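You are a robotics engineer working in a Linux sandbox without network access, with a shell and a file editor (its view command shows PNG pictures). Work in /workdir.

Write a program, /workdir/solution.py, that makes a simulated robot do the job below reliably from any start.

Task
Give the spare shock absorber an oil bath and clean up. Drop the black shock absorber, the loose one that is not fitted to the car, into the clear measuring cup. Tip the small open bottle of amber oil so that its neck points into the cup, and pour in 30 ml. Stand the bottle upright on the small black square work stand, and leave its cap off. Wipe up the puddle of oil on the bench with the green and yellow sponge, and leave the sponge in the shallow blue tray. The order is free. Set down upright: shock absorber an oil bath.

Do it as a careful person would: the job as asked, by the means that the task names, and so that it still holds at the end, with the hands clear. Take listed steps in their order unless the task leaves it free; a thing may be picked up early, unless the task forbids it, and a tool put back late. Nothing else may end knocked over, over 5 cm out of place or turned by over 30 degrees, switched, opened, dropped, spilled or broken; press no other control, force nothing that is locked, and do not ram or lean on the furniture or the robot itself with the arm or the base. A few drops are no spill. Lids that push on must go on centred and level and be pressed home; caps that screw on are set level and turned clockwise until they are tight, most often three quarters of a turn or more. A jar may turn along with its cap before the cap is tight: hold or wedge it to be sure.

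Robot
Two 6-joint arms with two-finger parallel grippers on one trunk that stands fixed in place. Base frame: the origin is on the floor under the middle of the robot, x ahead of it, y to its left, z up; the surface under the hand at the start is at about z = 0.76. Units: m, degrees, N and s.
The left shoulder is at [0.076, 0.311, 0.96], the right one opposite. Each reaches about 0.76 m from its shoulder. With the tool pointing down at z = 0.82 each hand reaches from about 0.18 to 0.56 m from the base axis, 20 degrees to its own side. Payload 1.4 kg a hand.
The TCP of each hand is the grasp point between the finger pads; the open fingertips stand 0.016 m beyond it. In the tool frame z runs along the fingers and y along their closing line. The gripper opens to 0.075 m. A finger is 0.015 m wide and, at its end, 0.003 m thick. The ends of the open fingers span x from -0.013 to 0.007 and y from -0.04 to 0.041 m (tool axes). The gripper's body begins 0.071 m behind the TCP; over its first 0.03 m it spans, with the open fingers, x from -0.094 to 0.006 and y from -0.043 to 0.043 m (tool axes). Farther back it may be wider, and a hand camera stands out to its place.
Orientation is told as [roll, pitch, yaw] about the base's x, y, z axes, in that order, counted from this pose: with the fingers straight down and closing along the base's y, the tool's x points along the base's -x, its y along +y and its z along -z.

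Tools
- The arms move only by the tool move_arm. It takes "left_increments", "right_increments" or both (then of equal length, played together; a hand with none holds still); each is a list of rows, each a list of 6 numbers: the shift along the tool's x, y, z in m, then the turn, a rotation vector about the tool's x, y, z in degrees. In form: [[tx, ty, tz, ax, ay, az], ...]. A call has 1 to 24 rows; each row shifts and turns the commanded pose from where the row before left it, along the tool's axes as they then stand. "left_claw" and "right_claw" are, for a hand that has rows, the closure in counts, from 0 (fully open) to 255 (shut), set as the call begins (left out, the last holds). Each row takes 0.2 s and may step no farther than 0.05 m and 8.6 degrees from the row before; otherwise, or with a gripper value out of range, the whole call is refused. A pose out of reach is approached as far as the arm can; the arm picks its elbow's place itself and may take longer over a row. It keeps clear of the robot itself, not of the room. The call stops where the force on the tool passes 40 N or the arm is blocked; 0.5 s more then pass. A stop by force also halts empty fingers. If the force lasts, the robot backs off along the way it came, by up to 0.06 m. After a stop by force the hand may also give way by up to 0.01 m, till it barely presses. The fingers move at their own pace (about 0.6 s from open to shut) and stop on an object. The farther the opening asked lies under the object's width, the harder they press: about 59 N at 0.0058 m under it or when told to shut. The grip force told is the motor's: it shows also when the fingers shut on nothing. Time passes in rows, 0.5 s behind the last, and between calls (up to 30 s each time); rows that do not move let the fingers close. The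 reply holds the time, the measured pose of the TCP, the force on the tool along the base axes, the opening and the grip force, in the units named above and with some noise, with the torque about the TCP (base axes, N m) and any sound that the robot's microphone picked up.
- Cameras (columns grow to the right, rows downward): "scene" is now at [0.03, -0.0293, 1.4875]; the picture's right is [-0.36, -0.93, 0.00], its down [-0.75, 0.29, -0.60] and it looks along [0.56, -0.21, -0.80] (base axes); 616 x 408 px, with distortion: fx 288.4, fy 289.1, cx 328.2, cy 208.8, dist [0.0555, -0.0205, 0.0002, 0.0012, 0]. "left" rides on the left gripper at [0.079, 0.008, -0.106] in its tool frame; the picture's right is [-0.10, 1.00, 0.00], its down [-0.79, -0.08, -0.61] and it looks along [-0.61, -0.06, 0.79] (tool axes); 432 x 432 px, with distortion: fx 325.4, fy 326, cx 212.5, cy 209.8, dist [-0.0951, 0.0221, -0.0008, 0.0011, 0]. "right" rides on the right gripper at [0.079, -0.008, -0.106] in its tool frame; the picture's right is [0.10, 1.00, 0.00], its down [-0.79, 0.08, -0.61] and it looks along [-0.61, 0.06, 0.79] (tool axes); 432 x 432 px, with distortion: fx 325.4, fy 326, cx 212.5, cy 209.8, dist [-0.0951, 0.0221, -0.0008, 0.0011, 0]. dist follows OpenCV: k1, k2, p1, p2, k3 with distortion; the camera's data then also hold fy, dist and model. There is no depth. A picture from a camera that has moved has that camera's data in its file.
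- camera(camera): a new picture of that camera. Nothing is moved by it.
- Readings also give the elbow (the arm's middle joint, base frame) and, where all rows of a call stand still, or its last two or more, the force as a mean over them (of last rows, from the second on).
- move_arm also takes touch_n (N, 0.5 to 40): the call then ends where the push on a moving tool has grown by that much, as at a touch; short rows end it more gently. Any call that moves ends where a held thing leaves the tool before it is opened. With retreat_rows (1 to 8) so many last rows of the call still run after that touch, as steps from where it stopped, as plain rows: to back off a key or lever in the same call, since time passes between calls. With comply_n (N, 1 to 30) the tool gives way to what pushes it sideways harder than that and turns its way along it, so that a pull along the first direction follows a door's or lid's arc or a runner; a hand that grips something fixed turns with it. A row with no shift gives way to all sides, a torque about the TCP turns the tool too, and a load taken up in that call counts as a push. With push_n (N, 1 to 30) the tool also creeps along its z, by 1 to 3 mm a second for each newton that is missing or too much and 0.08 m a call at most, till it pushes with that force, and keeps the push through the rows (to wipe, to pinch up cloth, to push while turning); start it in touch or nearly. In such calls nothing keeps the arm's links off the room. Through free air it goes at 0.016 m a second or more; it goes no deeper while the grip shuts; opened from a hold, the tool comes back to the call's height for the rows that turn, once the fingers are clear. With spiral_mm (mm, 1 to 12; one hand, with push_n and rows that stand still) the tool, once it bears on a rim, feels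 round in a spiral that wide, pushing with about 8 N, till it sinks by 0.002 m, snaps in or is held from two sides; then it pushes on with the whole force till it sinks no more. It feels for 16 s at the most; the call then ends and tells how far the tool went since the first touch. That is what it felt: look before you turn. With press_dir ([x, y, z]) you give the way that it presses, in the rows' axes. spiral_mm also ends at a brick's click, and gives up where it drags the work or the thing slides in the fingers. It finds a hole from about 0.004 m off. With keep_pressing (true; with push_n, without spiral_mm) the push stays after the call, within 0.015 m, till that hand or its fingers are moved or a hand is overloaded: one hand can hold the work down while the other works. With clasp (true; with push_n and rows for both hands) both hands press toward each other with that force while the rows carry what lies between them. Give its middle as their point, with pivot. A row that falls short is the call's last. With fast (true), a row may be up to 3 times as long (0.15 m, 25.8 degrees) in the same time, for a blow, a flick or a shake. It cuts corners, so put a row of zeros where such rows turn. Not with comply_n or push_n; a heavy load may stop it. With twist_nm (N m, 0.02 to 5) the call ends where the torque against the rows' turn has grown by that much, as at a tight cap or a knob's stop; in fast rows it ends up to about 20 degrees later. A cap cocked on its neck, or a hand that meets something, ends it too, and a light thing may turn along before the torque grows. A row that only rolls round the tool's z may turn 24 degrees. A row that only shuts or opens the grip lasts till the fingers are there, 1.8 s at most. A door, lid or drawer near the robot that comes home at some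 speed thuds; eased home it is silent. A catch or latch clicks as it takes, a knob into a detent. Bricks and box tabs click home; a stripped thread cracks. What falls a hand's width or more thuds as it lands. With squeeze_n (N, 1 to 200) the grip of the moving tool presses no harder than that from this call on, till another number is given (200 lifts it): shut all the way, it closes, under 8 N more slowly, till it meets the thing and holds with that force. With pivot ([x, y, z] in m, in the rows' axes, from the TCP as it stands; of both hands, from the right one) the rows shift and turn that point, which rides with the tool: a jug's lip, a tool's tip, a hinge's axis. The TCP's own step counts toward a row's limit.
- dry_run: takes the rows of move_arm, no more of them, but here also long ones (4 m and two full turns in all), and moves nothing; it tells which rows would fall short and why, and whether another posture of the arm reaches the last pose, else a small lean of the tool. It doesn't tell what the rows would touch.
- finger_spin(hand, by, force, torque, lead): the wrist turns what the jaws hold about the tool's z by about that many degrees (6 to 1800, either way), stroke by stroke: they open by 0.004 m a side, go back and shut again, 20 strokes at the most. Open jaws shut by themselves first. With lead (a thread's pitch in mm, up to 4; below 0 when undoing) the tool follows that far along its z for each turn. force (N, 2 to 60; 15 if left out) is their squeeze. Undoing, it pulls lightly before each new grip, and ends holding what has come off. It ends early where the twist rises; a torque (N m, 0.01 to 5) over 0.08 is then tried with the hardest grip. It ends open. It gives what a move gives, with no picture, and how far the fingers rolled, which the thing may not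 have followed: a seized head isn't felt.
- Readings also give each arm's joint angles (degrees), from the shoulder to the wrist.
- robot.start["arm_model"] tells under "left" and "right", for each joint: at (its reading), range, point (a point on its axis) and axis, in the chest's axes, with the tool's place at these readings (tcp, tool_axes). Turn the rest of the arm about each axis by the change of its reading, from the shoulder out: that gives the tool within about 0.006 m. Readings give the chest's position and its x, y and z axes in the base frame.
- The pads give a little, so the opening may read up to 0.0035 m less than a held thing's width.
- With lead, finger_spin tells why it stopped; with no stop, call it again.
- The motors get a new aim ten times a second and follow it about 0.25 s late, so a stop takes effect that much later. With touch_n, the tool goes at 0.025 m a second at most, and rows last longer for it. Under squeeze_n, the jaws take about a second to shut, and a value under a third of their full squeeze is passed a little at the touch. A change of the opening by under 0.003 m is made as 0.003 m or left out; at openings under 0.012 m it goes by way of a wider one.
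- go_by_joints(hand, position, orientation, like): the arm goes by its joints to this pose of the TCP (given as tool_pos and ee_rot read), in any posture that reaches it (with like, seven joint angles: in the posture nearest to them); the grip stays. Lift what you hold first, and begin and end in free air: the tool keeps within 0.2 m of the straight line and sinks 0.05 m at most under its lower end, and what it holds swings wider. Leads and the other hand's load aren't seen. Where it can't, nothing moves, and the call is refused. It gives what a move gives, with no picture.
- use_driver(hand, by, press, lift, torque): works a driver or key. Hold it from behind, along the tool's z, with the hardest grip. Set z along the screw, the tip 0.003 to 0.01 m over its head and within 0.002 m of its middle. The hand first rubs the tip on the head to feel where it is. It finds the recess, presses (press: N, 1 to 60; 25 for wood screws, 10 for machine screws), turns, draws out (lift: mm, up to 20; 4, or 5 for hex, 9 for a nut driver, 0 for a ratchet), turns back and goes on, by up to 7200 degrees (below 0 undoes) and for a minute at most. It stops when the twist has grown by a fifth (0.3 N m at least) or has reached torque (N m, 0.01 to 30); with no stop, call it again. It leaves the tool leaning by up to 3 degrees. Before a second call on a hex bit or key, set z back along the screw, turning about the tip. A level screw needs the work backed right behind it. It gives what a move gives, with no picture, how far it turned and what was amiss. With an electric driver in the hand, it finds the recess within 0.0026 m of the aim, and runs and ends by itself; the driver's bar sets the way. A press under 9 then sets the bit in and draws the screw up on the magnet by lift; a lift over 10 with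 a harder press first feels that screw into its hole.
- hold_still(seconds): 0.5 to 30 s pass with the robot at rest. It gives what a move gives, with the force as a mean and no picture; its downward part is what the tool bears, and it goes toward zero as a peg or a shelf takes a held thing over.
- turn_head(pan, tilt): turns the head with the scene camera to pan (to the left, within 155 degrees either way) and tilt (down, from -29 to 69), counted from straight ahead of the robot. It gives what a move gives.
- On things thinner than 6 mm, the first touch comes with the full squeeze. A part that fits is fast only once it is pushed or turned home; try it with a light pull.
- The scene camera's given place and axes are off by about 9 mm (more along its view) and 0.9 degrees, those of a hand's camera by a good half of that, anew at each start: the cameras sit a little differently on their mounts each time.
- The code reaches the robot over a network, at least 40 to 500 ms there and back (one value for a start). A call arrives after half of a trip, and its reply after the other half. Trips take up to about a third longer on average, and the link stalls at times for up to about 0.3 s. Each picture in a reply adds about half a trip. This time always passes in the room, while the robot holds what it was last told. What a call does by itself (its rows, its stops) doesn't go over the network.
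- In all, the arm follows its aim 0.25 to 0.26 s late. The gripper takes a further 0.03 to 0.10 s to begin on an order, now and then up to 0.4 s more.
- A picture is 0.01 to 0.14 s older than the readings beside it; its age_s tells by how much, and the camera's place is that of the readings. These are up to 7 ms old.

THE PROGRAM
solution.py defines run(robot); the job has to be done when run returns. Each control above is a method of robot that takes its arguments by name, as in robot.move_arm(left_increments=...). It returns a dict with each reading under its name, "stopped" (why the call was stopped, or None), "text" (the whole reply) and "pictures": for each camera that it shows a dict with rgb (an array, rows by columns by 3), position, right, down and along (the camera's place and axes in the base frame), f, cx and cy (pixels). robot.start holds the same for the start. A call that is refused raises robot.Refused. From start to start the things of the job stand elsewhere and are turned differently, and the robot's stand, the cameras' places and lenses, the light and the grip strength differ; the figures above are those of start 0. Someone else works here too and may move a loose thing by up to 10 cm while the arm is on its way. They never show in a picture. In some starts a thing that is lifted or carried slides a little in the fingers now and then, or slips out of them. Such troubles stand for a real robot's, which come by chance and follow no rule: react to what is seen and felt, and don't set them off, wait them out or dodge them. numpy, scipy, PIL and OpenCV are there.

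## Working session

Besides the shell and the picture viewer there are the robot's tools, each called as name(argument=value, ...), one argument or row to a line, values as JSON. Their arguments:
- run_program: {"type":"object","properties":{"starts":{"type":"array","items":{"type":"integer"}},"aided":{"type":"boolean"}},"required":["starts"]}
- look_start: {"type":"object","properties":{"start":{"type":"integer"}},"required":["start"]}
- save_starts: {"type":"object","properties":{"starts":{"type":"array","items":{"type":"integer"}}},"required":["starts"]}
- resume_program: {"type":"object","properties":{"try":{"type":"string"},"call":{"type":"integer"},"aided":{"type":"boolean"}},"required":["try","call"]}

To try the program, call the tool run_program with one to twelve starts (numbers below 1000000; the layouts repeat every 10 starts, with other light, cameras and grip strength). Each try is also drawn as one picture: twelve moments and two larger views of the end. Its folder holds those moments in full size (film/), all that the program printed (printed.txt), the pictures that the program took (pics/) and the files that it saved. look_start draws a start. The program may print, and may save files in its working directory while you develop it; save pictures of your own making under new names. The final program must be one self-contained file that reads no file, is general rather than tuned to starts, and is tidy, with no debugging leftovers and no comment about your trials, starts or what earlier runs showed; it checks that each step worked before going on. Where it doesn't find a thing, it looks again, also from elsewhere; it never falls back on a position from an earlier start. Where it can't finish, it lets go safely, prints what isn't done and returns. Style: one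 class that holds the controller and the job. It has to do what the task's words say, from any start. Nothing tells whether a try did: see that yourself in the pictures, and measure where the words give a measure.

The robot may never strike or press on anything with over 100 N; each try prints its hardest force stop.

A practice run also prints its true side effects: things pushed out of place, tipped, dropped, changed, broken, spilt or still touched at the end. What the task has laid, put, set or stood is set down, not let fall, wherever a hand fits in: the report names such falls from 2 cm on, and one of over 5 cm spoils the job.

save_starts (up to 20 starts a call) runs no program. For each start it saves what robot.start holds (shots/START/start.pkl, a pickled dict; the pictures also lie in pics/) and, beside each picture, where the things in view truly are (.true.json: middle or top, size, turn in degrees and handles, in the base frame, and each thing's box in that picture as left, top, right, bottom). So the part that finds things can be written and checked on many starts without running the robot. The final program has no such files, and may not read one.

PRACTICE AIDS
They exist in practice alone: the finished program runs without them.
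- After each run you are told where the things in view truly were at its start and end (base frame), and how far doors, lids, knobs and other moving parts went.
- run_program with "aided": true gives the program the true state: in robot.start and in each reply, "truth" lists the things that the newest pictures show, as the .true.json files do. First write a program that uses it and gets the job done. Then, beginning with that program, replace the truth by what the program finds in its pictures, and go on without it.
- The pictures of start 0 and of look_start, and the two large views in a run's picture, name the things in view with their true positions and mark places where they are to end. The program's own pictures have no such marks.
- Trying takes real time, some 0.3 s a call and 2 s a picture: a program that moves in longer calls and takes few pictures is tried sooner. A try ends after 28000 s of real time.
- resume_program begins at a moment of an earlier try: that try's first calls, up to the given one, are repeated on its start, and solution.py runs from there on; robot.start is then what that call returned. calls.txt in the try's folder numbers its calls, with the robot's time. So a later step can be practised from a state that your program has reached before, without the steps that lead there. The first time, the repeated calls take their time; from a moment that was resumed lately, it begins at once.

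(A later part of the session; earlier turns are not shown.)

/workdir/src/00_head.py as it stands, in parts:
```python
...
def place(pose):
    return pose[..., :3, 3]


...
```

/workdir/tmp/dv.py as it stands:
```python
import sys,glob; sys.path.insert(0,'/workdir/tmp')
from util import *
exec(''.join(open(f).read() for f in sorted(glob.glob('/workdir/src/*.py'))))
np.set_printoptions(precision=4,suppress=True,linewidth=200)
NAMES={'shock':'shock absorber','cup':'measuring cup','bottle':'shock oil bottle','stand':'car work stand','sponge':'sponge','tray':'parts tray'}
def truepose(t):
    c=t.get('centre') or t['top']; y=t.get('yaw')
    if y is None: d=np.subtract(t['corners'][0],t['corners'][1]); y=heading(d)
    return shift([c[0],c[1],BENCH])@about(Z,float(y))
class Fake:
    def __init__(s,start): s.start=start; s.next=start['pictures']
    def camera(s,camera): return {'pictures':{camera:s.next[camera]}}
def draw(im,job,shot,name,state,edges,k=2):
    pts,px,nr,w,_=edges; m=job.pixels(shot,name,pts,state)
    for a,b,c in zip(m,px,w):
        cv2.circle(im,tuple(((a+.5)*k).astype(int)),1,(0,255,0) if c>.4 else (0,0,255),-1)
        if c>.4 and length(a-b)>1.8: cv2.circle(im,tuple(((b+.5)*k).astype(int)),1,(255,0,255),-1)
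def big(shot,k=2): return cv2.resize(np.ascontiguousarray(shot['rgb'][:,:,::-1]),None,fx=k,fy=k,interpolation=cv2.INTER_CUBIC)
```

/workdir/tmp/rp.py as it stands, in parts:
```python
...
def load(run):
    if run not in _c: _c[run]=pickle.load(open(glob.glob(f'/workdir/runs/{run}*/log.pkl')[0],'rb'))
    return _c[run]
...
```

run_program(
  starts=[50,51,52,53,54,55,56,57,58,59],
  aided=true,
)

```text
start 50: the program ran to its end; ended at 475 s after 221 calls; force stops 0; side effects: none; picture: runs/018_start50/film.png
truly, at the start (base frame, m): shock absorber middle [0.368, 0.114, 0.768], turned 28.0 degrees; measuring cup middle [0.504, 0.145, 0.79], turned 62.0 degrees; shock oil bottle middle [0.584, -0.058, 0.814], turned -125.0 degrees; car work stand top [0.62, 0.1, 0.81], turned 180.0 degrees; sponge middle [0.422, -0.133, 0.776]; parts tray middle [0.564, -0.188, 0.77], turned 76.0 degrees; car work stand middle [0.62, 0.1, 0.785], turned -90.0 degrees
truly, at the end (base frame, m): shock absorber middle [0.508, 0.137, 0.793], turned 139.0 degrees; measuring cup middle [0.505, 0.144, 0.79], turned 62.0 degrees; shock oil bottle middle [0.617, 0.099, 0.864], turned -79.0 degrees; car work stand top [0.62, 0.1, 0.81], turned 180.0 degrees; sponge middle [0.591, -0.168, 0.78]; parts tray middle [0.589, -0.168, 0.77], turned 79.0 degrees
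truly, parts that move: front left car wheel turns from 0 (shut) to 360 (open) degrees: -0 at the start, -0 to -0 on the way, -0 at the end; left steering hub turns from -18 (shut) to 18 (open) degrees: -0 at the start, -0 to -0 on the way, -0 at the end; front suspension arm turns from 0 (shut) to 6 (open) degrees: -0 at the start, -0 to -0 on the way, -0 at the end; front suspension arm turns from 0 (shut) to 6 (open) degrees: -0 at the start, -0 to -0 on the way, -0 at the end; right steering hub turns from -18 (shut) to 18 (open) degrees: -0 at the start, -0 to -0 on the way, -0 at the end; front right car wheel turns from 0 (shut) to 360 (open) degrees: -0 at the start, -0 to -0 on the way, -0 at the end; charger mode dial turns from 0 (shut) to 120 (open) degrees: 0 at the start, 0 to 0 on the way, 0 at the end; charger start key slides from 0 (shut) to 2 (open) mm: -0 at the start, -0 to -0 on the way, -0 at the end
seat_sponge: the sponge still rests on the rim
seat_sponge: the sponge still rests on the rim
seat_sponge: the sponge still rests on the rim
seat_sponge: the sponge still rests on the rim
seat_sponge: the sponge still rests on the rim
seat_sponge: the sponge still rests on the rim
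Not done: the sponge does not lie flat in the tray.

start 51: the program ran to its end; ended at 431 s after 236 calls; force stops 0; side effects: none; picture: runs/018_start51/film.png
truly, at the start (base frame, m): shock absorber middle [0.545, 0.268, 0.768], turned -149.0 degrees; measuring cup middle [0.442, 0.188, 0.79], turned 85.0 degrees; shock oil bottle middle [0.62, 0.008, 0.814], turned 174.0 degrees; car work stand top [0.67, 0.15, 0.81], turned -180.0 degrees; sponge middle [0.434, -0.069, 0.776]; parts tray middle [0.593, -0.101, 0.77], turned -51.0 degrees; solder reel middle [0.715, -0.456, 0.772], turned -90.0 degrees; battery pack middle [0.705, -0.12, 0.771], turned -94.0 degrees; electric motor middle [0.805, -0.33, 0.787], turned -90.0 degrees; electric motor middle [0.805, -0.27, 0.787], turned -90.0 degrees; battery pack middle [0.775, -0.11, 0.771], turned -87.0 degrees
truly, at the end (base frame, m): shock absorber middle [0.446, 0.176, 0.794], turned 127.0 degrees; measuring cup middle [0.442, 0.185, 0.79], turned 85.0 degrees; shock oil bottle middle [0.672, 0.142, 0.864], turned -148.0 degrees; car work stand top [0.67, 0.15, 0.81], turned -180.0 degrees; sponge middle [0.638, -0.074, 0.78]; parts tray middle [0.636, -0.075, 0.77], turned -59.0 degrees
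truly, parts that move: front left car wheel turns from 0 (shut) to 360 (open) degrees: -0 at the start, -0 to -0 on the way, -0 at the end; front suspension arm turns from 0 (shut) to 6 (open) degrees: -0 at the start, -0 to -0 on the way, -0 at the end; front suspension arm turns from 0 (shut) to 6 (open) degrees: -0 at the start, -0 to -0 on the way, -0 at the end; front right car wheel turns from 0 (shut) to 360 (open) degrees: -0 at the start, -0 to -0 on the way, -0 at the end; right steering hub turns from -18 (shut) to 18 (open) degrees: -0 at the start, -0 to -0 on the way, -0 at the end; left steering hub turns from -18 (shut) to 18 (open) degrees: -0 at the start, -0 to -0 on the way, -0 at the end; charger mode dial turns from 0 (shut) to 120 (open) degrees: 0 at the start, 0 to 0 on the way, 0 at the end; motor shaft turns from 0 (shut) to 360 (open) degrees: 0 at the start, 0 to 0 on the way, 0 at the end
seat_sponge: the sponge still rests on the rim
seat_sponge: the sponge still rests on the rim
seat_sponge: the sponge still rests on the rim
seat_sponge: the sponge still rests on the rim
seat_sponge: the sponge still rests on the rim
seat_sponge: the sponge still rests on the rim
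bathe_shock: the shock slipped from the fingers
Not done: the sponge does not lie flat in the tray.

start 52: the program ran to its end; ended at 436 s after 226 calls; force stops 0; side effects: none; picture: runs/018_start52/film.png
truly, at the start (base frame, m): shock absorber middle [0.506, 0.197, 0.768], turned -7.0 degrees; measuring cup middle [0.558, 0.275, 0.79], turned 0.0 degrees; shock oil bottle middle [0.575, -0.028, 0.814], turned 178.0 degrees; car work stand top [0.67, 0.1, 0.81], turned 180.0 degrees; sponge middle [0.421, -0.134, 0.776]; parts tray middle [0.549, -0.167, 0.77], turned -51.0 degrees; motor wire middle [0.701, -0.412, 0.762], turned -80.0 degrees; battery pack middle [0.705, -0.17, 0.771], turned -94.0 degrees; battery pack middle [0.775, -0.16, 0.771], turned -87.0 degrees; electric motor middle [0.805, -0.32, 0.787], turned -90.0 degrees; electric motor middle [0.805, -0.38, 0.787], turned -90.0 degrees; oil bottle cap middle [0.71, -0.02, 0.768], turned -90.0 degrees
truly, at the end (base frame, m): shock absorber middle [0.555, 0.268, 0.788], turned -55.0 degrees; measuring cup middle [0.556, 0.271, 0.79], turned -6.0 degrees; shock oil bottle middle [0.666, 0.098, 0.864], turned -159.0 degrees; car work stand top [0.67, 0.1, 0.81], turned -180.0 degrees; sponge middle [0.585, -0.168, 0.78]; parts tray middle [0.584, -0.169, 0.77], turned -54.0 degrees
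truly, parts that move: front left car wheel turns from 0 (shut) to 360 (open) degrees: -0 at the start, -0 to -0 on the way, -0 at the end; front suspension arm turns from 0 (shut) to 6 (open) degrees: -0 at the start, -0 to -0 on the way, -0 at the end; front suspension arm turns from 0 (shut) to 6 (open) degrees: -0 at the start, -0 to -0 on the way, -0 at the end; front right car wheel turns from 0 (shut) to 360 (open) degrees: -0 at the start, -0 to -0 on the way, -0 at the end; right steering hub turns from -18 (shut) to 18 (open) degrees: -0 at the start, -0 to -0 on the way, -0 at the end; kitchen scale tare button slides from 0 (shut) to 2 (open) mm: -0 at the start, -0 to -0 on the way, -0 at the end; left steering hub turns from -18 (shut) to 18 (open) degrees: -0 at the start, -0 to -0 on the way, -0 at the end; front suspension arm turns from 0 (shut) to 6 (open) degrees: -0 at the start, -0 to -0 on the way, -0 at the end
seat_sponge: the sponge still rests on the rim
seat_sponge: the sponge still rests on the rim
seat_sponge: the sponge still rests on the rim
seat_sponge: the sponge still rests on the rim
seat_sponge: the sponge still rests on the rim
seat_sponge: the sponge still rests on the rim
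Not done: the sponge does not lie flat in the tray.

start 53: the program ran to its end; ended at 362 s after 180 calls; force stops 0; side effects: shock oil tipped; spilled 22 ml or g; sponge was laid on the spill, not wiped over it; something was spilt; picture: runs/018_start53/film.png
truly, at the start (base frame, m): shock absorber middle [0.381, 0.145, 0.768], turned 108.0 degrees; measuring cup middle [0.497, 0.216, 0.79], turned -168.0 degrees; shock oil bottle middle [0.521, 0.111, 0.814], turned -24.0 degrees; car work stand top [0.62, 0.1, 0.81], turned 180.0 degrees; sponge middle [0.428, -0.181, 0.776]; parts tray middle [0.555, -0.15, 0.77], turned -167.0 degrees; car work stand middle [0.62, 0.1, 0.785], turned -90.0 degrees
truly, at the end (base frame, m): shock absorber middle [0.5, 0.214, 0.788], turned -58.0 degrees; measuring cup middle [0.497, 0.216, 0.79], turned -168.0 degrees; shock oil bottle middle [0.514, 0.043, 0.782], turned -10.0 degrees; car work stand top [0.62, 0.1, 0.81], turned 180.0 degrees; sponge middle [0.428, -0.181, 0.776]; parts tray middle [0.555, -0.15, 0.77], turned -167.0 degrees
truly, parts that move: front left car wheel turns from 0 (shut) to 360 (open) degrees: -0 at the start, -0 to -0 on the way, -0 at the end; left steering hub turns from -18 (shut) to 18 (open) degrees: -0 at the start, -0 to -0 on the way, -0 at the end; front suspension arm turns from 0 (shut) to 6 (open) degrees: -0 at the start, -0 to -0 on the way, -0 at the end; front suspension arm turns from 0 (shut) to 6 (open) degrees: -0 at the start, -0 to -0 on the way, -0 at the end; right steering hub turns from -18 (shut) to 18 (open) degrees: -0 at the start, -0 to -0 on the way, -0 at the end; front right car wheel turns from 0 (shut) to 360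 (open) degrees: -0 at the start, -0 to -0 on the way, -0 at the end; charger mode dial turns from 0 (shut) to 120 (open) degrees: 0 at the start, 0 to 0 on the way, 0 at the end; charger start key slides from 0 (shut) to 2 (open) mm: -0 at the start, -0 to -0 on the way, -0 at the end
wipe: there is no free way to take the sponge
wipe: there is no free way to take the sponge
wipe: there is no free way to take the sponge
wipe: there is no free way to take the sponge
wipe: there is no free way to take the sponge
wipe: there is no free way to take the sponge
stow_sponge: there is no free way to take the sponge
stow_sponge: there is no free way to take the sponge
stow_sponge: there is no free way to take the sponge
stow_sponge: there is no free way to take the sponge
stow_sponge: there is no free way to take the sponge
stow_sponge: there is no free way to take the sponge
seat_sponge: the sponge is not at the tray
seat_sponge: the sponge is not at the tray
seat_sponge: the sponge is not at the tray
seat_sponge: the sponge is not at the tray
seat_sponge: the sponge is not at the tray
seat_sponge: the sponge is not at the tray
pour: the bottle is not where it was expected
pour: the bottle is not where it was expected
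pour: the bottle is not where it was expected
pour: the bottle is not where it was expected
pour: the bottle is not where it was expected
pour: the bottle is not where it was expected
stand_bottle: the bottle is not where it was expected
stand_bottle: the fingers missed the bottle
stand_bottle: the bottle is not where it was expected
stand_bottle: the bottle is not where it was expected
stand_bottle: the fingers missed the bottle
stand_bottle: the fingers missed the bottle
Not done: the puddle is not wiped up.
Not done: the sponge is not in the tray.
Not done: the sponge does not lie flat in the tray.
Not done: the cup does not hold 30 ml of oil.
Not done: the bottle is not on the work stand.

start 54: the program ran to its end; ended at 411 s after 223 calls; force stops 0; side effects: parts tray was pushed out of place; picture: runs/018_start54/film.png
truly, at the start (base frame, m): shock absorber middle [0.467, 0.166, 0.768], turned 20.0 degrees; measuring cup middle [0.585, 0.138, 0.79], turned -154.0 degrees; shock oil bottle middle [0.64, -0.057, 0.814], turned -15.0 degrees; car work stand top [0.72, 0.05, 0.81], turned 180.0 degrees; sponge middle [0.466, -0.14, 0.776]; parts tray middle [0.621, -0.187, 0.77], turned 110.0 degrees; battery pack middle [0.755, -0.22, 0.771], turned -94.0 degrees; oil bottle cap middle [0.76, -0.07, 0.768], turned -90.0 degrees
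truly, at the end (base frame, m): shock absorber middle [0.588, 0.136, 0.788], turned -37.0 degrees; measuring cup middle [0.586, 0.138, 0.79], turned -154.0 degrees; shock oil bottle middle [0.709, 0.056, 0.864], turned -7.0 degrees; car work stand top [0.72, 0.05, 0.81], turned 180.0 degrees; sponge middle [0.701, -0.186, 0.78]; parts tray middle [0.699, -0.186, 0.77], turned 88.0 degrees
truly, parts that move: front left car wheel turns from 0 (shut) to 360 (open) degrees: -0 at the start, -0 to -0 on the way, -0 at the end; front suspension arm turns from 0 (shut) to 6 (open) degrees: -0 at the start, -0 to -0 on the way, -0 at the end; front suspension arm turns from 0 (shut) to 6 (open) degrees: -0 at the start, -0 to -0 on the way, -0 at the end; right steering hub turns from -18 (shut) to 18 (open) degrees: -0 at the start, -0 to -0 on the way, -0 at the end; front right car wheel turns from 0 (shut) to 360 (open) degrees: -0 at the start, -0 to -0 on the way, -0 at the end; left steering hub turns from -18 (shut) to 18 (open) degrees: -0 at the start, -0 to -0 on the way, -0 at the end; front suspension arm turns from 0 (shut) to 6 (open) degrees: -0 at the start, -0 to -0 on the way, -0 at the end; charger mode dial turns from 0 (shut) to 120 (open) degrees: 0 at the start, 0 to 0 on the way, 0 at the end
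seat_sponge: the sponge still rests on the rim
seat_sponge: the sponge still rests on the rim
seat_sponge: the sponge still rests on the rim
seat_sponge: the sponge still rests on the rim
seat_sponge: the sponge still rests on the rim
seat_sponge: the sponge still rests on the rim
Not done: the sponge does not lie flat in the tray.

start 55: the program ran to its end; ended at 418 s after 222 calls; force stops 0; side effects: parts tray was pushed out of place; picture: runs/018_start55/film.png
truly, at the start (base frame, m): shock absorber middle [0.473, 0.273, 0.768], turned -126.0 degrees; measuring cup middle [0.614, 0.314, 0.79], turned 127.0 degrees; shock oil bottle middle [0.655, 0.027, 0.814], turned -92.0 degrees; car work stand top [0.72, 0.15, 0.81], turned 180.0 degrees; sponge middle [0.547, -0.027, 0.776]; parts tray middle [0.632, -0.148, 0.77], turned 164.0 degrees; battery pack middle [0.755, -0.12, 0.771], turned -94.0 degrees
truly, at the end (base frame, m): shock absorber middle [0.622, 0.324, 0.793], turned 73.0 degrees; measuring cup middle [0.615, 0.315, 0.79], turned 127.0 degrees; shock oil bottle middle [0.719, 0.149, 0.864], turned -80.0 degrees; car work stand top [0.72, 0.15, 0.81], turned 180.0 degrees; sponge middle [0.714, -0.139, 0.79]; parts tray middle [0.695, -0.136, 0.77], turned 169.0 degrees
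truly, parts that move: front left car wheel turns from 0 (shut) to 360 (open) degrees: -0 at the start, -0 to -0 on the way, -0 at the end; front suspension arm turns from 0 (shut) to 6 (open) degrees: -0 at the start, -0 to -0 on the way, -0 at the end; front suspension arm turns from 0 (shut) to 6 (open) degrees: -0 at the start, -0 to -0 on the way, -0 at the end; front right car wheel turns from 0 (shut) to 360 (open) degrees: -0 at the start, -0 to -0 on the way, -0 at the end; right steering hub turns from -18 (shut) to 18 (open) degrees: -0 at the start, -0 to -0 on the way, -0 at the end; left steering hub turns from -18 (shut) to 18 (open) degrees: -0 at the start, -0 to -0 on the way, -0 at the end; charger mode dial turns from 0 (shut) to 120 (open) degrees: 0 at the start, 0 to 0 on the way, 0 at the end; front suspension arm turns from 0 (shut) to 6 (open) degrees: -0 at the start, -0 to -0 on the way, -0 at the end
seat_sponge: the sponge still rests on the rim
seat_sponge: the sponge still rests on the rim
seat_sponge: the sponge still rests on the rim
seat_sponge: the sponge still rests on the rim
seat_sponge: the sponge still rests on the rim
seat_sponge: the sponge still rests on the rim
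Not done: the sponge does not lie flat in the tray.

start 56: the program ran to its end; ended at 426 s after 235 calls; force stops 0; side effects: parts tray was pushed out of place; picture: runs/018_start56/film.png
truly, at the start (base frame, m): shock absorber middle [0.466, 0.08, 0.768], turned -9.0 degrees; measuring cup middle [0.569, 0.163, 0.79], turned 62.0 degrees; shock oil bottle middle [0.652, -0.041, 0.814], turned 143.0 degrees; car work stand top [0.72, 0.05, 0.81], turned 180.0 degrees; sponge middle [0.482, -0.202, 0.776]; parts tray middle [0.653, -0.199, 0.77], turned 38.0 degrees; battery pack middle [0.755, -0.22, 0.771], turned -94.0 degrees; oil bottle cap middle [0.76, -0.07, 0.768], turned -90.0 degrees
truly, at the end (base frame, m): shock absorber middle [0.58, 0.169, 0.793], turned 31.0 degrees; measuring cup middle [0.57, 0.163, 0.79], turned 62.0 degrees; shock oil bottle middle [0.72, 0.05, 0.864], turned 163.0 degrees; car work stand top [0.72, 0.05, 0.81], turned 180.0 degrees; sponge middle [0.712, -0.163, 0.79]; parts tray middle [0.695, -0.166, 0.77], turned 12.0 degrees
truly, parts that move: front left car wheel turns from 0 (shut) to 360 (open) degrees: -0 at the start, -0 to -0 on the way, -0 at the end; front suspension arm turns from 0 (shut) to 6 (open) degrees: -0 at the start, -0 to -0 on the way, -0 at the end; front suspension arm turns from 0 (shut) to 6 (open) degrees: -0 at the start, -0 to -0 on the way, -0 at the end; right steering hub turns from -18 (shut) to 18 (open) degrees: -0 at the start, -0 to -0 on the way, -0 at the end; front right car wheel turns from 0 (shut) to 360 (open) degrees: -0 at the start, -0 to -0 on the way, -0 at the end; kitchen scale tare button slides from 0 (shut) to 2 (open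) mm: -0 at the start, -0 to -0 on the way, -0 at the end; left steering hub turns from -18 (shut) to 18 (open) degrees: -0 at the start, -0 to -0 on the way, -0 at the end; charger mode dial turns from 0 (shut) to 120 (open) degrees: 0 at the start, 0 to 0 on the way, 0 at the end
seat_sponge: the sponge still rests on the rim
seat_sponge: the sponge still rests on the rim
seat_sponge: the sponge still rests on the rim
seat_sponge: the sponge still rests on the rim
seat_sponge: the sponge still rests on the rim
seat_sponge: the sponge still rests on the rim
pour: the bottle is not where it was expected
pour: the bottle is not where it was expected
Not done: the sponge does not lie flat in the tray.

start 57: the program ran to its end; ended at 423 s after 215 calls; force stops 0; side effects: none; picture: runs/018_start57/film.png
truly, at the start (base frame, m): shock absorber middle [0.379, 0.201, 0.768], turned 53.0 degrees; measuring cup middle [0.49, 0.159, 0.79], turned -122.0 degrees; shock oil bottle middle [0.508, -0.114, 0.814], turned -109.0 degrees; car work stand top [0.62, 0.1, 0.81], turned 180.0 degrees; sponge middle [0.389, -0.087, 0.776]; parts tray middle [0.458, -0.22, 0.77], turned -108.0 degrees; battery pack middle [0.655, -0.17, 0.771], turned -94.0 degrees; solder reel middle [0.665, -0.506, 0.772], turned -90.0 degrees; electric motor middle [0.755, -0.32, 0.787], turned -90.0 degrees; battery pack middle [0.725, -0.16, 0.771], turned -87.0 degrees; electric motor middle [0.755, -0.38, 0.787], turned -90.0 degrees; oil bottle cap middle [0.66, -0.02, 0.768], turned -90.0 degrees; charger mode dial middle [0.831, -0.235, 0.81], turned to 0.0 degrees (shut 0.0, open 120.0); car work stand middle [0.62, 0.1, 0.785], turned -90.0 degrees
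truly, at the end (base frame, m): shock absorber middle [0.494, 0.15, 0.793], turned 147.0 degrees; measuring cup middle [0.49, 0.158, 0.79], turned -122.0 degrees; shock oil bottle middle [0.615, 0.101, 0.864], turned -43.0 degrees; car work stand top [0.62, 0.1, 0.81], turned 180.0 degrees; sponge middle [0.469, -0.207, 0.78]; parts tray middle [0.467, -0.207, 0.77], turned -108.0 degrees
truly, parts that move: charger mode dial turns from 0 (shut) to 120 (open) degrees: 0 at the start, 0 to 0 on the way, 0 at the end; front left car wheel turns from 0 (shut) to 360 (open) degrees: -0 at the start, -0 to -0 on the way, -0 at the end; front suspension arm turns from 0 (shut) to 6 (open) degrees: -0 at the start, -0 to -0 on the way, -0 at the end; front suspension arm turns from 0 (shut) to 6 (open) degrees: -0 at the start, -0 to -0 on the way, -0 at the end; front right car wheel turns from 0 (shut) to 360 (open) degrees: -0 at the start, -0 to -0 on the way, -0 at the end; right steering hub turns from -18 (shut) to 18 (open) degrees: -0 at the start, -0 to -0 on the way, -0 at the end; left steering hub turns from -18 (shut) to 18 (open) degrees: -0 at the start, -0 to -0 on the way, -0 at the end; kitchen scale tare button slides from 0 (shut) to 2 (open) mm: -0 at the start, -0 to -0 on the way, -0 at the end
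seat_sponge: the sponge still rests on the rim
seat_sponge: the sponge still rests on the rim
seat_sponge: the sponge still rests on the rim
seat_sponge: the sponge still rests on the rim
seat_sponge: the sponge still rests on the rim
seat_sponge: the sponge still rests on the rim
Not done: the sponge does not lie flat in the tray.

start 58: the program ran to its end; ended at 368 s after 214 calls; force stops 0; side effects: none; picture: runs/018_start58/film.png
truly, at the start (base frame, m): shock absorber middle [0.387, 0.299, 0.768], turned -100.0 degrees; measuring cup middle [0.494, 0.248, 0.79], turned -74.0 degrees; shock oil bottle middle [0.565, 0.025, 0.814], turned -147.0 degrees; car work stand top [0.62, 0.15, 0.81], turned 180.0 degrees; sponge middle [0.436, -0.04, 0.776]; parts tray middle [0.52, -0.2, 0.77], turned -157.0 degrees; motor wire middle [0.651, -0.362, 0.762], turned -80.0 degrees; motor wire middle [0.686, -0.362, 0.762], turned -90.0 degrees; battery pack middle [0.655, -0.12, 0.771], turned -94.0 degrees; electric motor middle [0.755, -0.33, 0.787], turned -90.0 degrees; electric motor middle [0.755, -0.27, 0.787], turned -90.0 degrees; battery pack middle [0.725, -0.11, 0.771], turned -87.0 degrees; car work stand middle [0.62, 0.15, 0.785], turned -90.0 degrees; white-rimmed spare wheel middle [0.66, -0.63, 0.774], turned -90.0 degrees; oil bottle cap middle [0.66, 0.03, 0.768], turned -90.0 degrees
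truly, at the end (base frame, m): shock absorber middle [0.499, 0.258, 0.793], turned 68.0 degrees; measuring cup middle [0.494, 0.249, 0.79], turned -74.0 degrees; shock oil bottle middle [0.62, 0.148, 0.864], turned -122.0 degrees; car work stand top [0.62, 0.15, 0.81], turned 180.0 degrees; sponge middle [0.518, -0.201, 0.78]; parts tray middle [0.517, -0.199, 0.77], turned -158.0 degrees
truly, parts that move: front left car wheel turns from 0 (shut) to 360 (open) degrees: -0 at the start, -0 to -0 on the way, -0 at the end; left steering hub turns from -18 (shut) to 18 (open) degrees: -0 at the start, -0 to -0 on the way, -0 at the end; front suspension arm turns from 0 (shut) to 6 (open) degrees: -0 at the start, -0 to -0 on the way, -0 at the end; front suspension arm turns from 0 (shut) to 6 (open) degrees: -0 at the start, -0 to -0 on the way, -0 at the end; front right car wheel turns from 0 (shut) to 360 (open) degrees: -0 at the start, -0 to -0 on the way, -0 at the end; right steering hub turns from -18 (shut) to 18 (open) degrees: -0 at the start, -0 to -0 on the way, -0 at the end; charger mode dial turns from 0 (shut) to 120 (open) degrees: 0 at the start, 0 to 0 on the way, 0 at the end; charger start key slides from 0 (shut) to 2 (open) mm: -0 at the start, -0 to -0 on the way, -0 at the end
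seat_sponge: the sponge still rests on the rim
seat_sponge: the sponge still rests on the rim
seat_sponge: the sponge still rests on the rim
seat_sponge: the sponge still rests on the rim
seat_sponge: the sponge still rests on the rim
seat_sponge: the sponge still rests on the rim
Not done: the sponge does not lie flat in the tray.

start 59: the program ran to its end; ended at 395 s after 220 calls; force stops 0; side effects: none; picture: runs/018_start59/film.png
truly, at the start (base frame, m): shock absorber middle [0.436, 0.103, 0.768], turned -36.0 degrees; measuring cup middle [0.537, 0.173, 0.79], turned 72.0 degrees; shock oil bottle middle [0.635, -0.054, 0.814], turned -162.0 degrees; car work stand top [0.67, 0.05, 0.81], turned 180.0 degrees; sponge middle [0.426, -0.165, 0.776]; parts tray middle [0.592, -0.305, 0.77], turned 67.0 degrees
truly, at the end (base frame, m): shock absorber middle [0.541, 0.172, 0.788], turned -22.0 degrees; measuring cup middle [0.538, 0.172, 0.79], turned 72.0 degrees; shock oil bottle middle [0.667, 0.052, 0.864], turned 173.0 degrees; car work stand top [0.67, 0.05, 0.81], turned 180.0 degrees; sponge middle [0.635, -0.286, 0.78]; parts tray middle [0.633, -0.285, 0.77], turned 75.0 degrees
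truly, parts that move: front left car wheel turns from 0 (shut) to 360 (open) degrees: -0 at the start, -0 to -0 on the way, -0 at the end; left steering hub turns from -18 (shut) to 18 (open) degrees: -0 at the start, -0 to -0 on the way, -0 at the end; front suspension arm turns from 0 (shut) to 6 (open) degrees: -0 at the start, -0 to -0 on the way, -0 at the end; front suspension arm turns from 0 (shut) to 6 (open) degrees: -0 at the start, -0 to -0 on the way, -0 at the end; front right car wheel turns from 0 (shut) to 360 (open) degrees: -0 at the start, -0 to -0 on the way, -0 at the end; right steering hub turns from -18 (shut) to 18 (open) degrees: -0 at the start, -0 to -0 on the way, -0 at the end; charger mode dial turns from 0 (shut) to 120 (open) degrees: 0 at the start, 0 to 0 on the way, 0 at the end; soldering heat dial turns from 0 (shut) to 270 (open) degrees: 0 at the start, 0 to 0 on the way, 0 at the end
seat_sponge: the sponge still rests on the rim
seat_sponge: the sponge still rests on the rim
seat_sponge: the sponge still rests on the rim
seat_sponge: the sponge still rests on the rim
seat_sponge: the sponge still rests on the rim
seat_sponge: the sponge still rests on the rim
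Not done: the sponge does not lie flat in the tray.
```

```bash
cd /workdir; grep -h "lying" runs/018_start5{0,1,7,8}/out.txt | head -40; head -75 runs/018_start53/out.txt | cut -c1-170
```

```text
  lying [-0.0053 -0.0017  0.0196] -0.0001
  lying [-0.0011  0.0038  0.0173] -0.0032
  lying [-0.0045  0.0039  0.0124] -0.0042
  lying [-0.0043  0.0039  0.0125] -0.0021
  lying [ 0.0026 -0.0037  0.013 ] -0.0201
  lying [-0.0049  0.004   0.0129] -0.0039
  lying [-0.0052  0.0053  0.0139] -0.0094
  lying [-0.0058  0.006   0.0136] -0.0073
  lying [-0.0064  0.0062  0.0137] -0.0083
  lying [-0.0058  0.0064  0.0138] -0.0077
  lying [-0.006   0.0061  0.0135] -0.0123
  lying [-0.0056  0.0062  0.0136] -0.0123
  lying [-0.0054  0.0063  0.0131] -0.0177
  lying [0.0068 0.0001 0.0206] -0.0132
  lying [-0.0021  0.0049  0.0174] -0.0227
  lying [-0.0125 -0.0059  0.0192] -0.0188
  lying [-0.003   0.0079  0.0194] -0.0154
  lying [-0.0091 -0.0101  0.0174] 0.0025
  lying [-0.0015  0.0074  0.0179] 0.0092
  lying [0.0012 0.0068 0.0137] 0.0054
  lying [0.0013 0.0066 0.0141] 0.0063
  lying [0.0022 0.0079 0.0114] 0.018
  lying [0.0023 0.008  0.0115] 0.0165
  lying [0.002  0.0086 0.0116] 0.0097
  lying [0.0023 0.0095 0.0112] 0.0123
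  lying [0.0013 0.0093 0.0102] 0.0033
  lying [ 0.0044 -0.0008  0.0078] -0.0124
  lying [0.0007 0.001  0.0105] -0.0264
  lying [-0.0035  0.0024  0.0111] -0.0126
  lying [-0.0035  0.0027  0.0116] -0.0161
  lying [-0.0034  0.0028  0.0115] -0.0081
  lying [-0.0033  0.0028  0.0115] -0.0083
  lying [-0.0034  0.0025  0.0113] -0.0156
  lying [-0.0031  0.0029  0.0119] -0.0189
  lying [-0.0037  0.0027  0.0119] -0.0114
  lying [-0.0034  0.0026  0.0122] -0.0146
  lying [-0.0039  0.003   0.0122] -0.0213
  lying [-0.0038  0.0031  0.0124] -0.0173
  lying [-0.0039  0.0025  0.0117] -0.005
  lying [-0.0088 -0.0009  0.0197] 0.0068
== regroup 0.0
#0 scene t=8.4
  search tray (0.98, array([ 0.54 , -0.156])) (0.28, array([ 0.8495, -0.2591]))
     tray ok q1.00 s0.11 u0.11 e(-13 -7 0) y-1
  search sponge (0.96, array([ 0.42  , -0.1885])) (0.37, array([ 0.6794, -0.1331]))
     sponge ok q0.90 s0.10 u0.10 e(-13 -6 0)
  search stand (0.74, array([0.6038, 0.0886])) (0.36, array([0.8133, 0.2232]))
     stand ok q0.76 s0.05 u0.05 e(-14 -9 0)
  search shock (0.78, array([0.3717, 0.1344])) (0.33, array([ 0.7434, -0.3189]))
     shock ok q0.81 s0.09 u0.09 e(-8 -11 0) y-9
  search bottle (0.65, array([ 0.3952, -0.1607])) (0.6, array([0.5075, 0.1004]))
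     bottle ok q0.62 s0.03 u0.03 e(-124 -275 0)
  SEARCH WRONG bottle True [0.521, 0.111, 0.814]
  search cup (1.0, array([0.484, 0.208])) (0.57, array([0.5044, 0.0995]))
     cup ok q1.00 s0.01 u0.01 e(-10 -9 0)
  patch 266 [0.4275 0.0342 0.76  ] 0.0
== calibrate 8.4
#1 left t=14.8
     left ok q0.56 s2.74 u2.73 
     tray ok q0.98 s1.83 u8.51 e(-4 -4 0) y1
     stand NO q0.54 s0.94 e(-5 -6 0)
     cup ok q0.95 s1.66 u2.81 e(-4 -8 0)
#2 left t=18.9
     left ok q0.88 s0.65 u0.65 
     tray ok q0.98 s0.13 u0.12 e(-3 -8 0) y-0
     stand ok q0.68 s0.23 u1.61 e(-4 -5 0)
     bottle NO q0.12 s0.22 e(-116 -277 0)
#3 left t=22.6
     left ok q0.62 s0.17 u0.17 
     stand NO q0.38 s0.41 e(-4 -5 0)
     cup NO q0.61 s0.31 e(-4 -7 0)
#4 right t=30.4
     right ok q0.89 s10.94 u10.93 
     tray ok q0.96 s1.22 u6.38 e(-1 -4 0) y-1
     sponge ok q0.91 s2.03 u2.21 e(-1 -5 0)
     stand ok q0.81 s0.31 u2.02 e(-1 -5 0)
     shock ok q0.98 s0.14 u0.18 e(-0 -10 0) y-7
     bottle NO q0.37 s0.18 e(-114 -277 0)
#5 right t=34.7
     right ok q0.82 s0.15 u0.15 
     tray ok q0.96 s0.50 u0.88 e(-1 -6 0) y-0
     sponge ok q0.99 s1.02 u2.37 e(-1 -6 0)
     bottle NO q0.48 s0.07 e(-113 -276 0)
== wipe 34.7
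  TROUBLE RuntimeError('there is no free way to take the sponge')
== regroup 34.7
#6 scene t=40.3
     tray ok q1.00 s0.01 u0.02 e(-1 -6 0) y-0
     sponge ok q0.72 s0.03 u0.03 e(-1 -6 0)
     stand ok q0.77 s0.02 u0.12 e(-1 -5 0)
     shock ok q0.82 s0.01 u0.03 e(0 -10 0) y-7
     bottle ok q0.58 s0.00 u0.01 e(-113 -276 0)
     cup ok q1.00 s0.00 u0.05 e(-1 -6 0)
  patch 281 [0.4378 0.0351 0.76  ] 0.0
== wipe 40.3
  TROUBLE RuntimeError('there is no free way to take the sponge')
== regroup 40.3
#7 scene t=42.3
     tray ok q1.00 s0.01 u0.01 e(-1 -6 0) y-0
     sponge ok q0.70 s0.02 u0.03 e(-1 -6 0)
     stand ok q0.76 s0.01 u0.06 e(-1 -5 0)
     shock ok q0.81 s0.01 u0.02 e(1 -10 0) y-8
     bottle ok q0.55 s0.00 u0.00 e(-113 -276 0)
     cup ok q1.00 s0.00 u0.02 e(-1 -6 0)
  patch 279 [0.4378 0.0352 0.76  ] 0.0
== wipe 42.3
  TROUBLE RuntimeError('there is no free way to take the sponge')
== regroup 42.3
#8 scene t=44.2
     tray ok q1.00 s0.00 u0.01 e(-1 -6 0) y-1
     sponge ok q0.70 s0.02 u0.02 e(-2 -6 0)
     stand ok q0.77 s0.01 u0.04 e(-1 -5 0)
     shock ok q0.81 s0.01 u0.01 e(1 -10 0) y-8
     bottle NO q0.55 s0.01 e(-113 -276 0)
  search bottle (0.66, array([ 0.4072, -0.161 ])) (0.0, array([ 0.5743, -0.1268]))
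```

View /workdir/runs/018_start53/film.png

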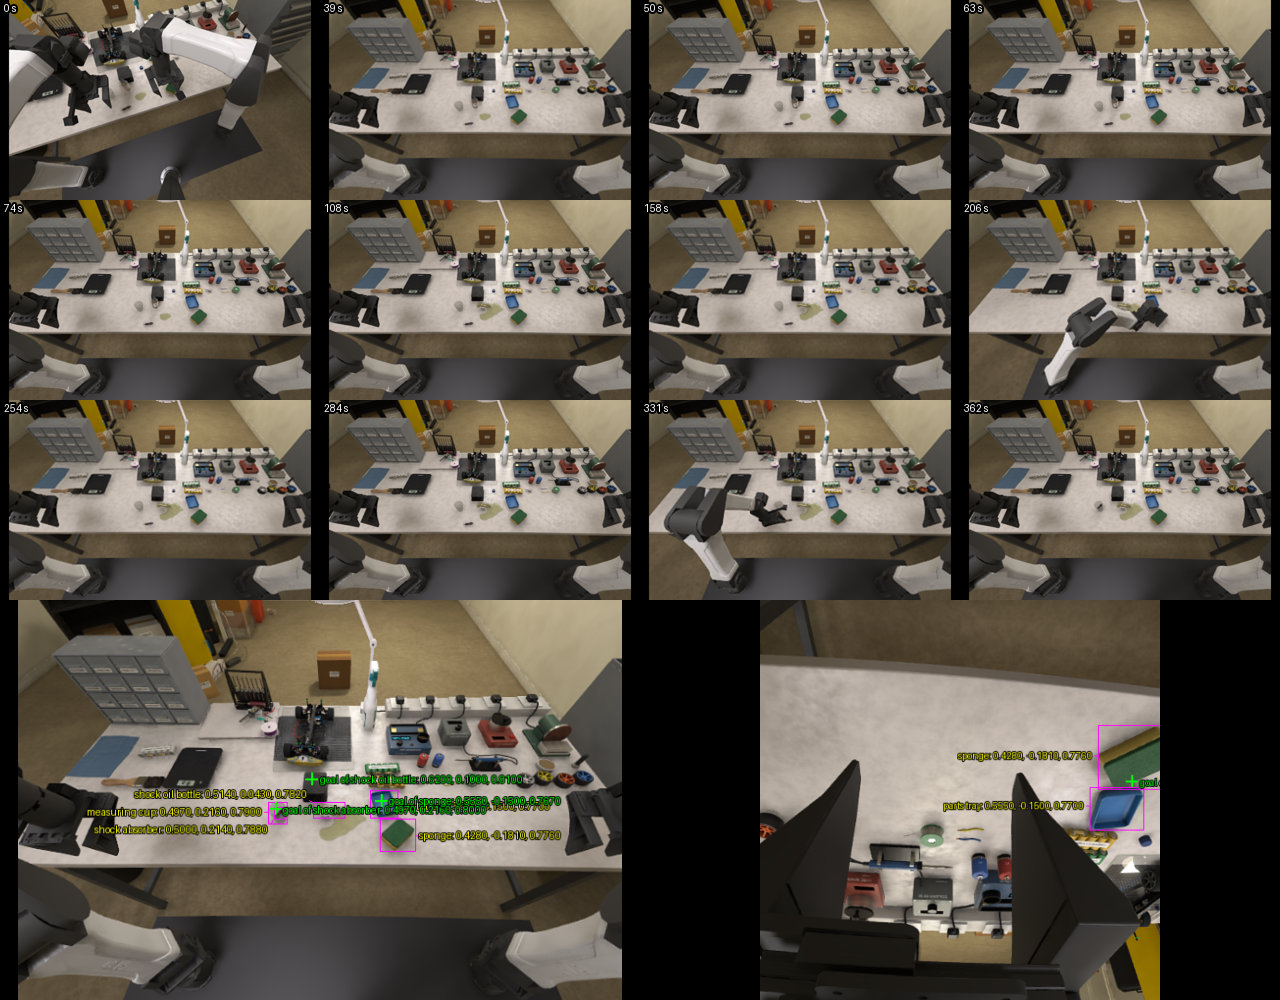

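```bash
cd /workdir; grep -n -E "^#|^==|search|WRONG|REMARK|STOPPED" runs/018_start53/out.txt | sed -n 22,75p | cut -c1-150; cd tmp; python - <<'EOF'
from rp import *
L=load('018_start53')
for e in L['log']:
    if e[0]=='sent' and 74<e[3]['t']<108:
        b=e[5].get('shock oil bottle',{}); print(e[3]['t'],e[1],len(e[2]),np.round(place(e[2])[[0,len(e[2])//2,-1]],3).tolist(),'minz',place(e[2])[:,2].min().round(3),b.get('centre'))
EOF
```

```text
66:== wipe 42.3
68:== regroup 42.3
69:#8 scene t=44.2
75:  search bottle (0.66, array([ 0.4072, -0.161 ])) (0.0, array([ 0.5743, -0.1268]))
77:  SEARCH WRONG bottle True [0.521, 0.111, 0.814]
80:== wipe 44.2
82:== regroup 44.2
83:#9 scene t=46.2
91:== wipe 46.2
93:== regroup 46.2
94:#10 scene t=48.2
102:== wipe 48.2
104:== regroup 48.2
105:#11 scene t=50.1
113:== stow_sponge 50.1
115:== regroup 50.1
116:#12 scene t=52.0
124:== stow_sponge 52.0
126:== regroup 52.0
127:#13 scene t=54.0
135:== stow_sponge 54.0
137:== regroup 54.0
138:#14 scene t=56.0
146:== stow_sponge 56.0
148:== regroup 56.0
149:#15 scene t=58.0
155:  search bottle (0.66, array([ 0.4071, -0.1609])) (0.0, array([ 0.5409, -0.1324]))
157:  SEARCH WRONG bottle True [0.521, 0.111, 0.814]
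160:== stow_sponge 58.0
162:== regroup 58.0
163:#16 scene t=60.2
171:== stow_sponge 60.2
173:== regroup 60.2
174:#17 scene t=62.3
180:  search bottle (0.66, array([ 0.4071, -0.1609])) (0.0, array([ 0.54 , -0.132]))
182:  SEARCH WRONG bottle True [0.521, 0.111, 0.814]
185:== seat_sponge 62.3
187:== regroup 62.3
188:#18 scene t=64.4
196:== seat_sponge 64.4
198:== regroup 64.4
199:#19 scene t=66.3
207:== seat_sponge 66.3
209:== regroup 66.3
210:#20 scene t=68.2
218:== seat_sponge 68.2
220:== regroup 68.2
221:#21 scene t=70.0
229:== seat_sponge 70.0
231:== regroup 70.0
232:#22 scene t=71.9
240:== seat_sponge 71.9
242:== regroup 71.9
243:#23 scene t=73.8
80.3 left 24 [[0.27, 0.495, 1.017], [0.503, 0.203, 0.892], [0.37, -0.11, 0.841]] minz 0.841 [0.514, 0.043, 0.782]
81.3 left 1 [[0.37, -0.11, 0.841], [0.37, -0.11, 0.841], [0.37, -0.11, 0.841]] minz 0.841 [0.514, 0.043, 0.782]
83.9 left 6 [[0.373, -0.114, 0.865], [0.373, -0.113, 0.906], [0.372, -0.113, 0.916]] minz 0.865 [0.514, 0.043, 0.782]
89.5 left 24 [[0.392, -0.093, 0.917], [0.474, 0.301, 0.962], [0.249, 0.498, 1.038]] minz 0.917 [0.514, 0.043, 0.782]
97.2 left 24 [[0.272, 0.493, 1.021], [0.503, 0.199, 0.897], [0.366, -0.112, 0.844]] minz 0.844 [0.514, 0.043, 0.782]
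98.2 left 1 [[0.366, -0.112, 0.844], [0.366, -0.112, 0.844], [0.366, -0.112, 0.844]] minz 0.844 [0.514, 0.043, 0.782]
100.8 left 6 [[0.369, -0.116, 0.868], [0.368, -0.115, 0.909], [0.368, -0.115, 0.919]] minz 0.868 [0.514, 0.043, 0.782]
106.5 left 24 [[0.388, -0.094, 0.92], [0.473, 0.3, 0.962], [0.248, 0.497, 1.038]] minz 0.92 [0.514, 0.043, 0.782]
```

```bash
cd /workdir; grep -B3 "lying" runs/018_start58/out.txt | head -24;  grep -B3 "lying" runs/018_start51/out.txt | head -24; cd tmp; python rp.py 018_start58:14,15+018_start50:14,15+018_start51:14,15 tray,sponge 2.2 230
```

```text
#13 right t=85.7
     tray ok q0.41 s0.15 u0.42 e(0 -0 0) y-1
     sponge ok q0.96 s3.13 u20.27 e(-10 -5 9)
  lying [-0.0088 -0.0009  0.0197] 0.0068
--
#15 right t=95.7
     tray ok q0.61 s0.01 u0.03 e(-1 1 0) y-0
     sponge ok q0.99 s0.04 u5.69 e(-7 -3 7)
  lying [-0.0032  0.0009  0.018 ] 0.0014
#16 right t=113.2
     tray ok q0.83 s0.13 u0.35 e(-2 -1 0) y-0
     sponge ok q1.00 s1.12 u1.11 e(-7 -3 9)
  lying [-0.0066 -0.      0.0128] -0.0021
--
#18 right t=123.7
     tray ok q0.83 s0.10 u0.10 e(-2 -1 0) y-0
     sponge ok q1.00 s0.01 u0.14 e(-7 -3 9)
  lying [-0.0069  0.0001  0.0134] -0.0028
#19 right t=141.4
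     tray ok q0.82 s0.05 u0.08 e(-1 -1 0) y-0
     sponge ok q1.00 s1.36 u1.35 e(-8 -3 10)
  lying [-0.0072 -0.0001  0.014 ] -0.0093
--
#21 right t=151.7
#13 right t=82.3
     tray ok q0.83 s0.20 u0.37 e(-3 6 0) y1
     sponge ok q0.74 s3.47 u21.08 e(-11 14 9)
  lying [0.0068 0.0001 0.0206] -0.0132
--
#15 right t=94.3
     tray ok q0.71 s0.04 u0.21 e(-3 9 0) y1
     sponge ok q0.99 s0.16 u11.14 e(-10 10 6)
  lying [-0.0021  0.0049  0.0174] -0.0227
#16 right t=114.9
     tray NO q0.28 s0.35 e(-19 10 0) y1
     sponge ok q0.98 s3.39 u3.39 e(-11 7 8)
  lying [-0.0125 -0.0059  0.0192] -0.0188
--
#18 right t=126.8
     tray ok q0.86 s0.36 u3.50 e(-4 12 0) y1
     sponge ok q0.98 s0.00 u2.36 e(-12 7 8)
  lying [-0.003   0.0079  0.0194] -0.0154
#19 right t=146.7
     tray NO q0.20 s0.33 e(-20 7 0) y1
     sponge ok q1.00 s2.81 u2.80 e(-11 8 6)
  lying [-0.0091 -0.0101  0.0174] 0.0025
--
#21 right t=158.5
018_start58 15 tray True [0.61 0.01]
018_start58 15 sponge True [0.99 0.04]
018_start50 15 tray True [0.62 0.14]
018_start50 15 sponge True [0.99 0.1 ]
018_start51 15 tray True [0.71 0.04]
018_start51 15 sponge True [0.99 0.16]
```

```bash
cd /workdir/tmp; python rp.py 018_start58:16,19+018_start50:16+017_start44:8+017_start48:8+018_start57:16 sponge 3 190
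```

```text
018_start58 16 sponge True [1.   1.12]
018_start58 19 sponge True [1.   1.36]
018_start50 16 sponge True [0.99 0.93]
017_start44 8 sponge True [0.99 0.85]
017_start48 8 sponge True [0.97 2.1 ]
018_start57 16 sponge True [0.99 0.69]
```

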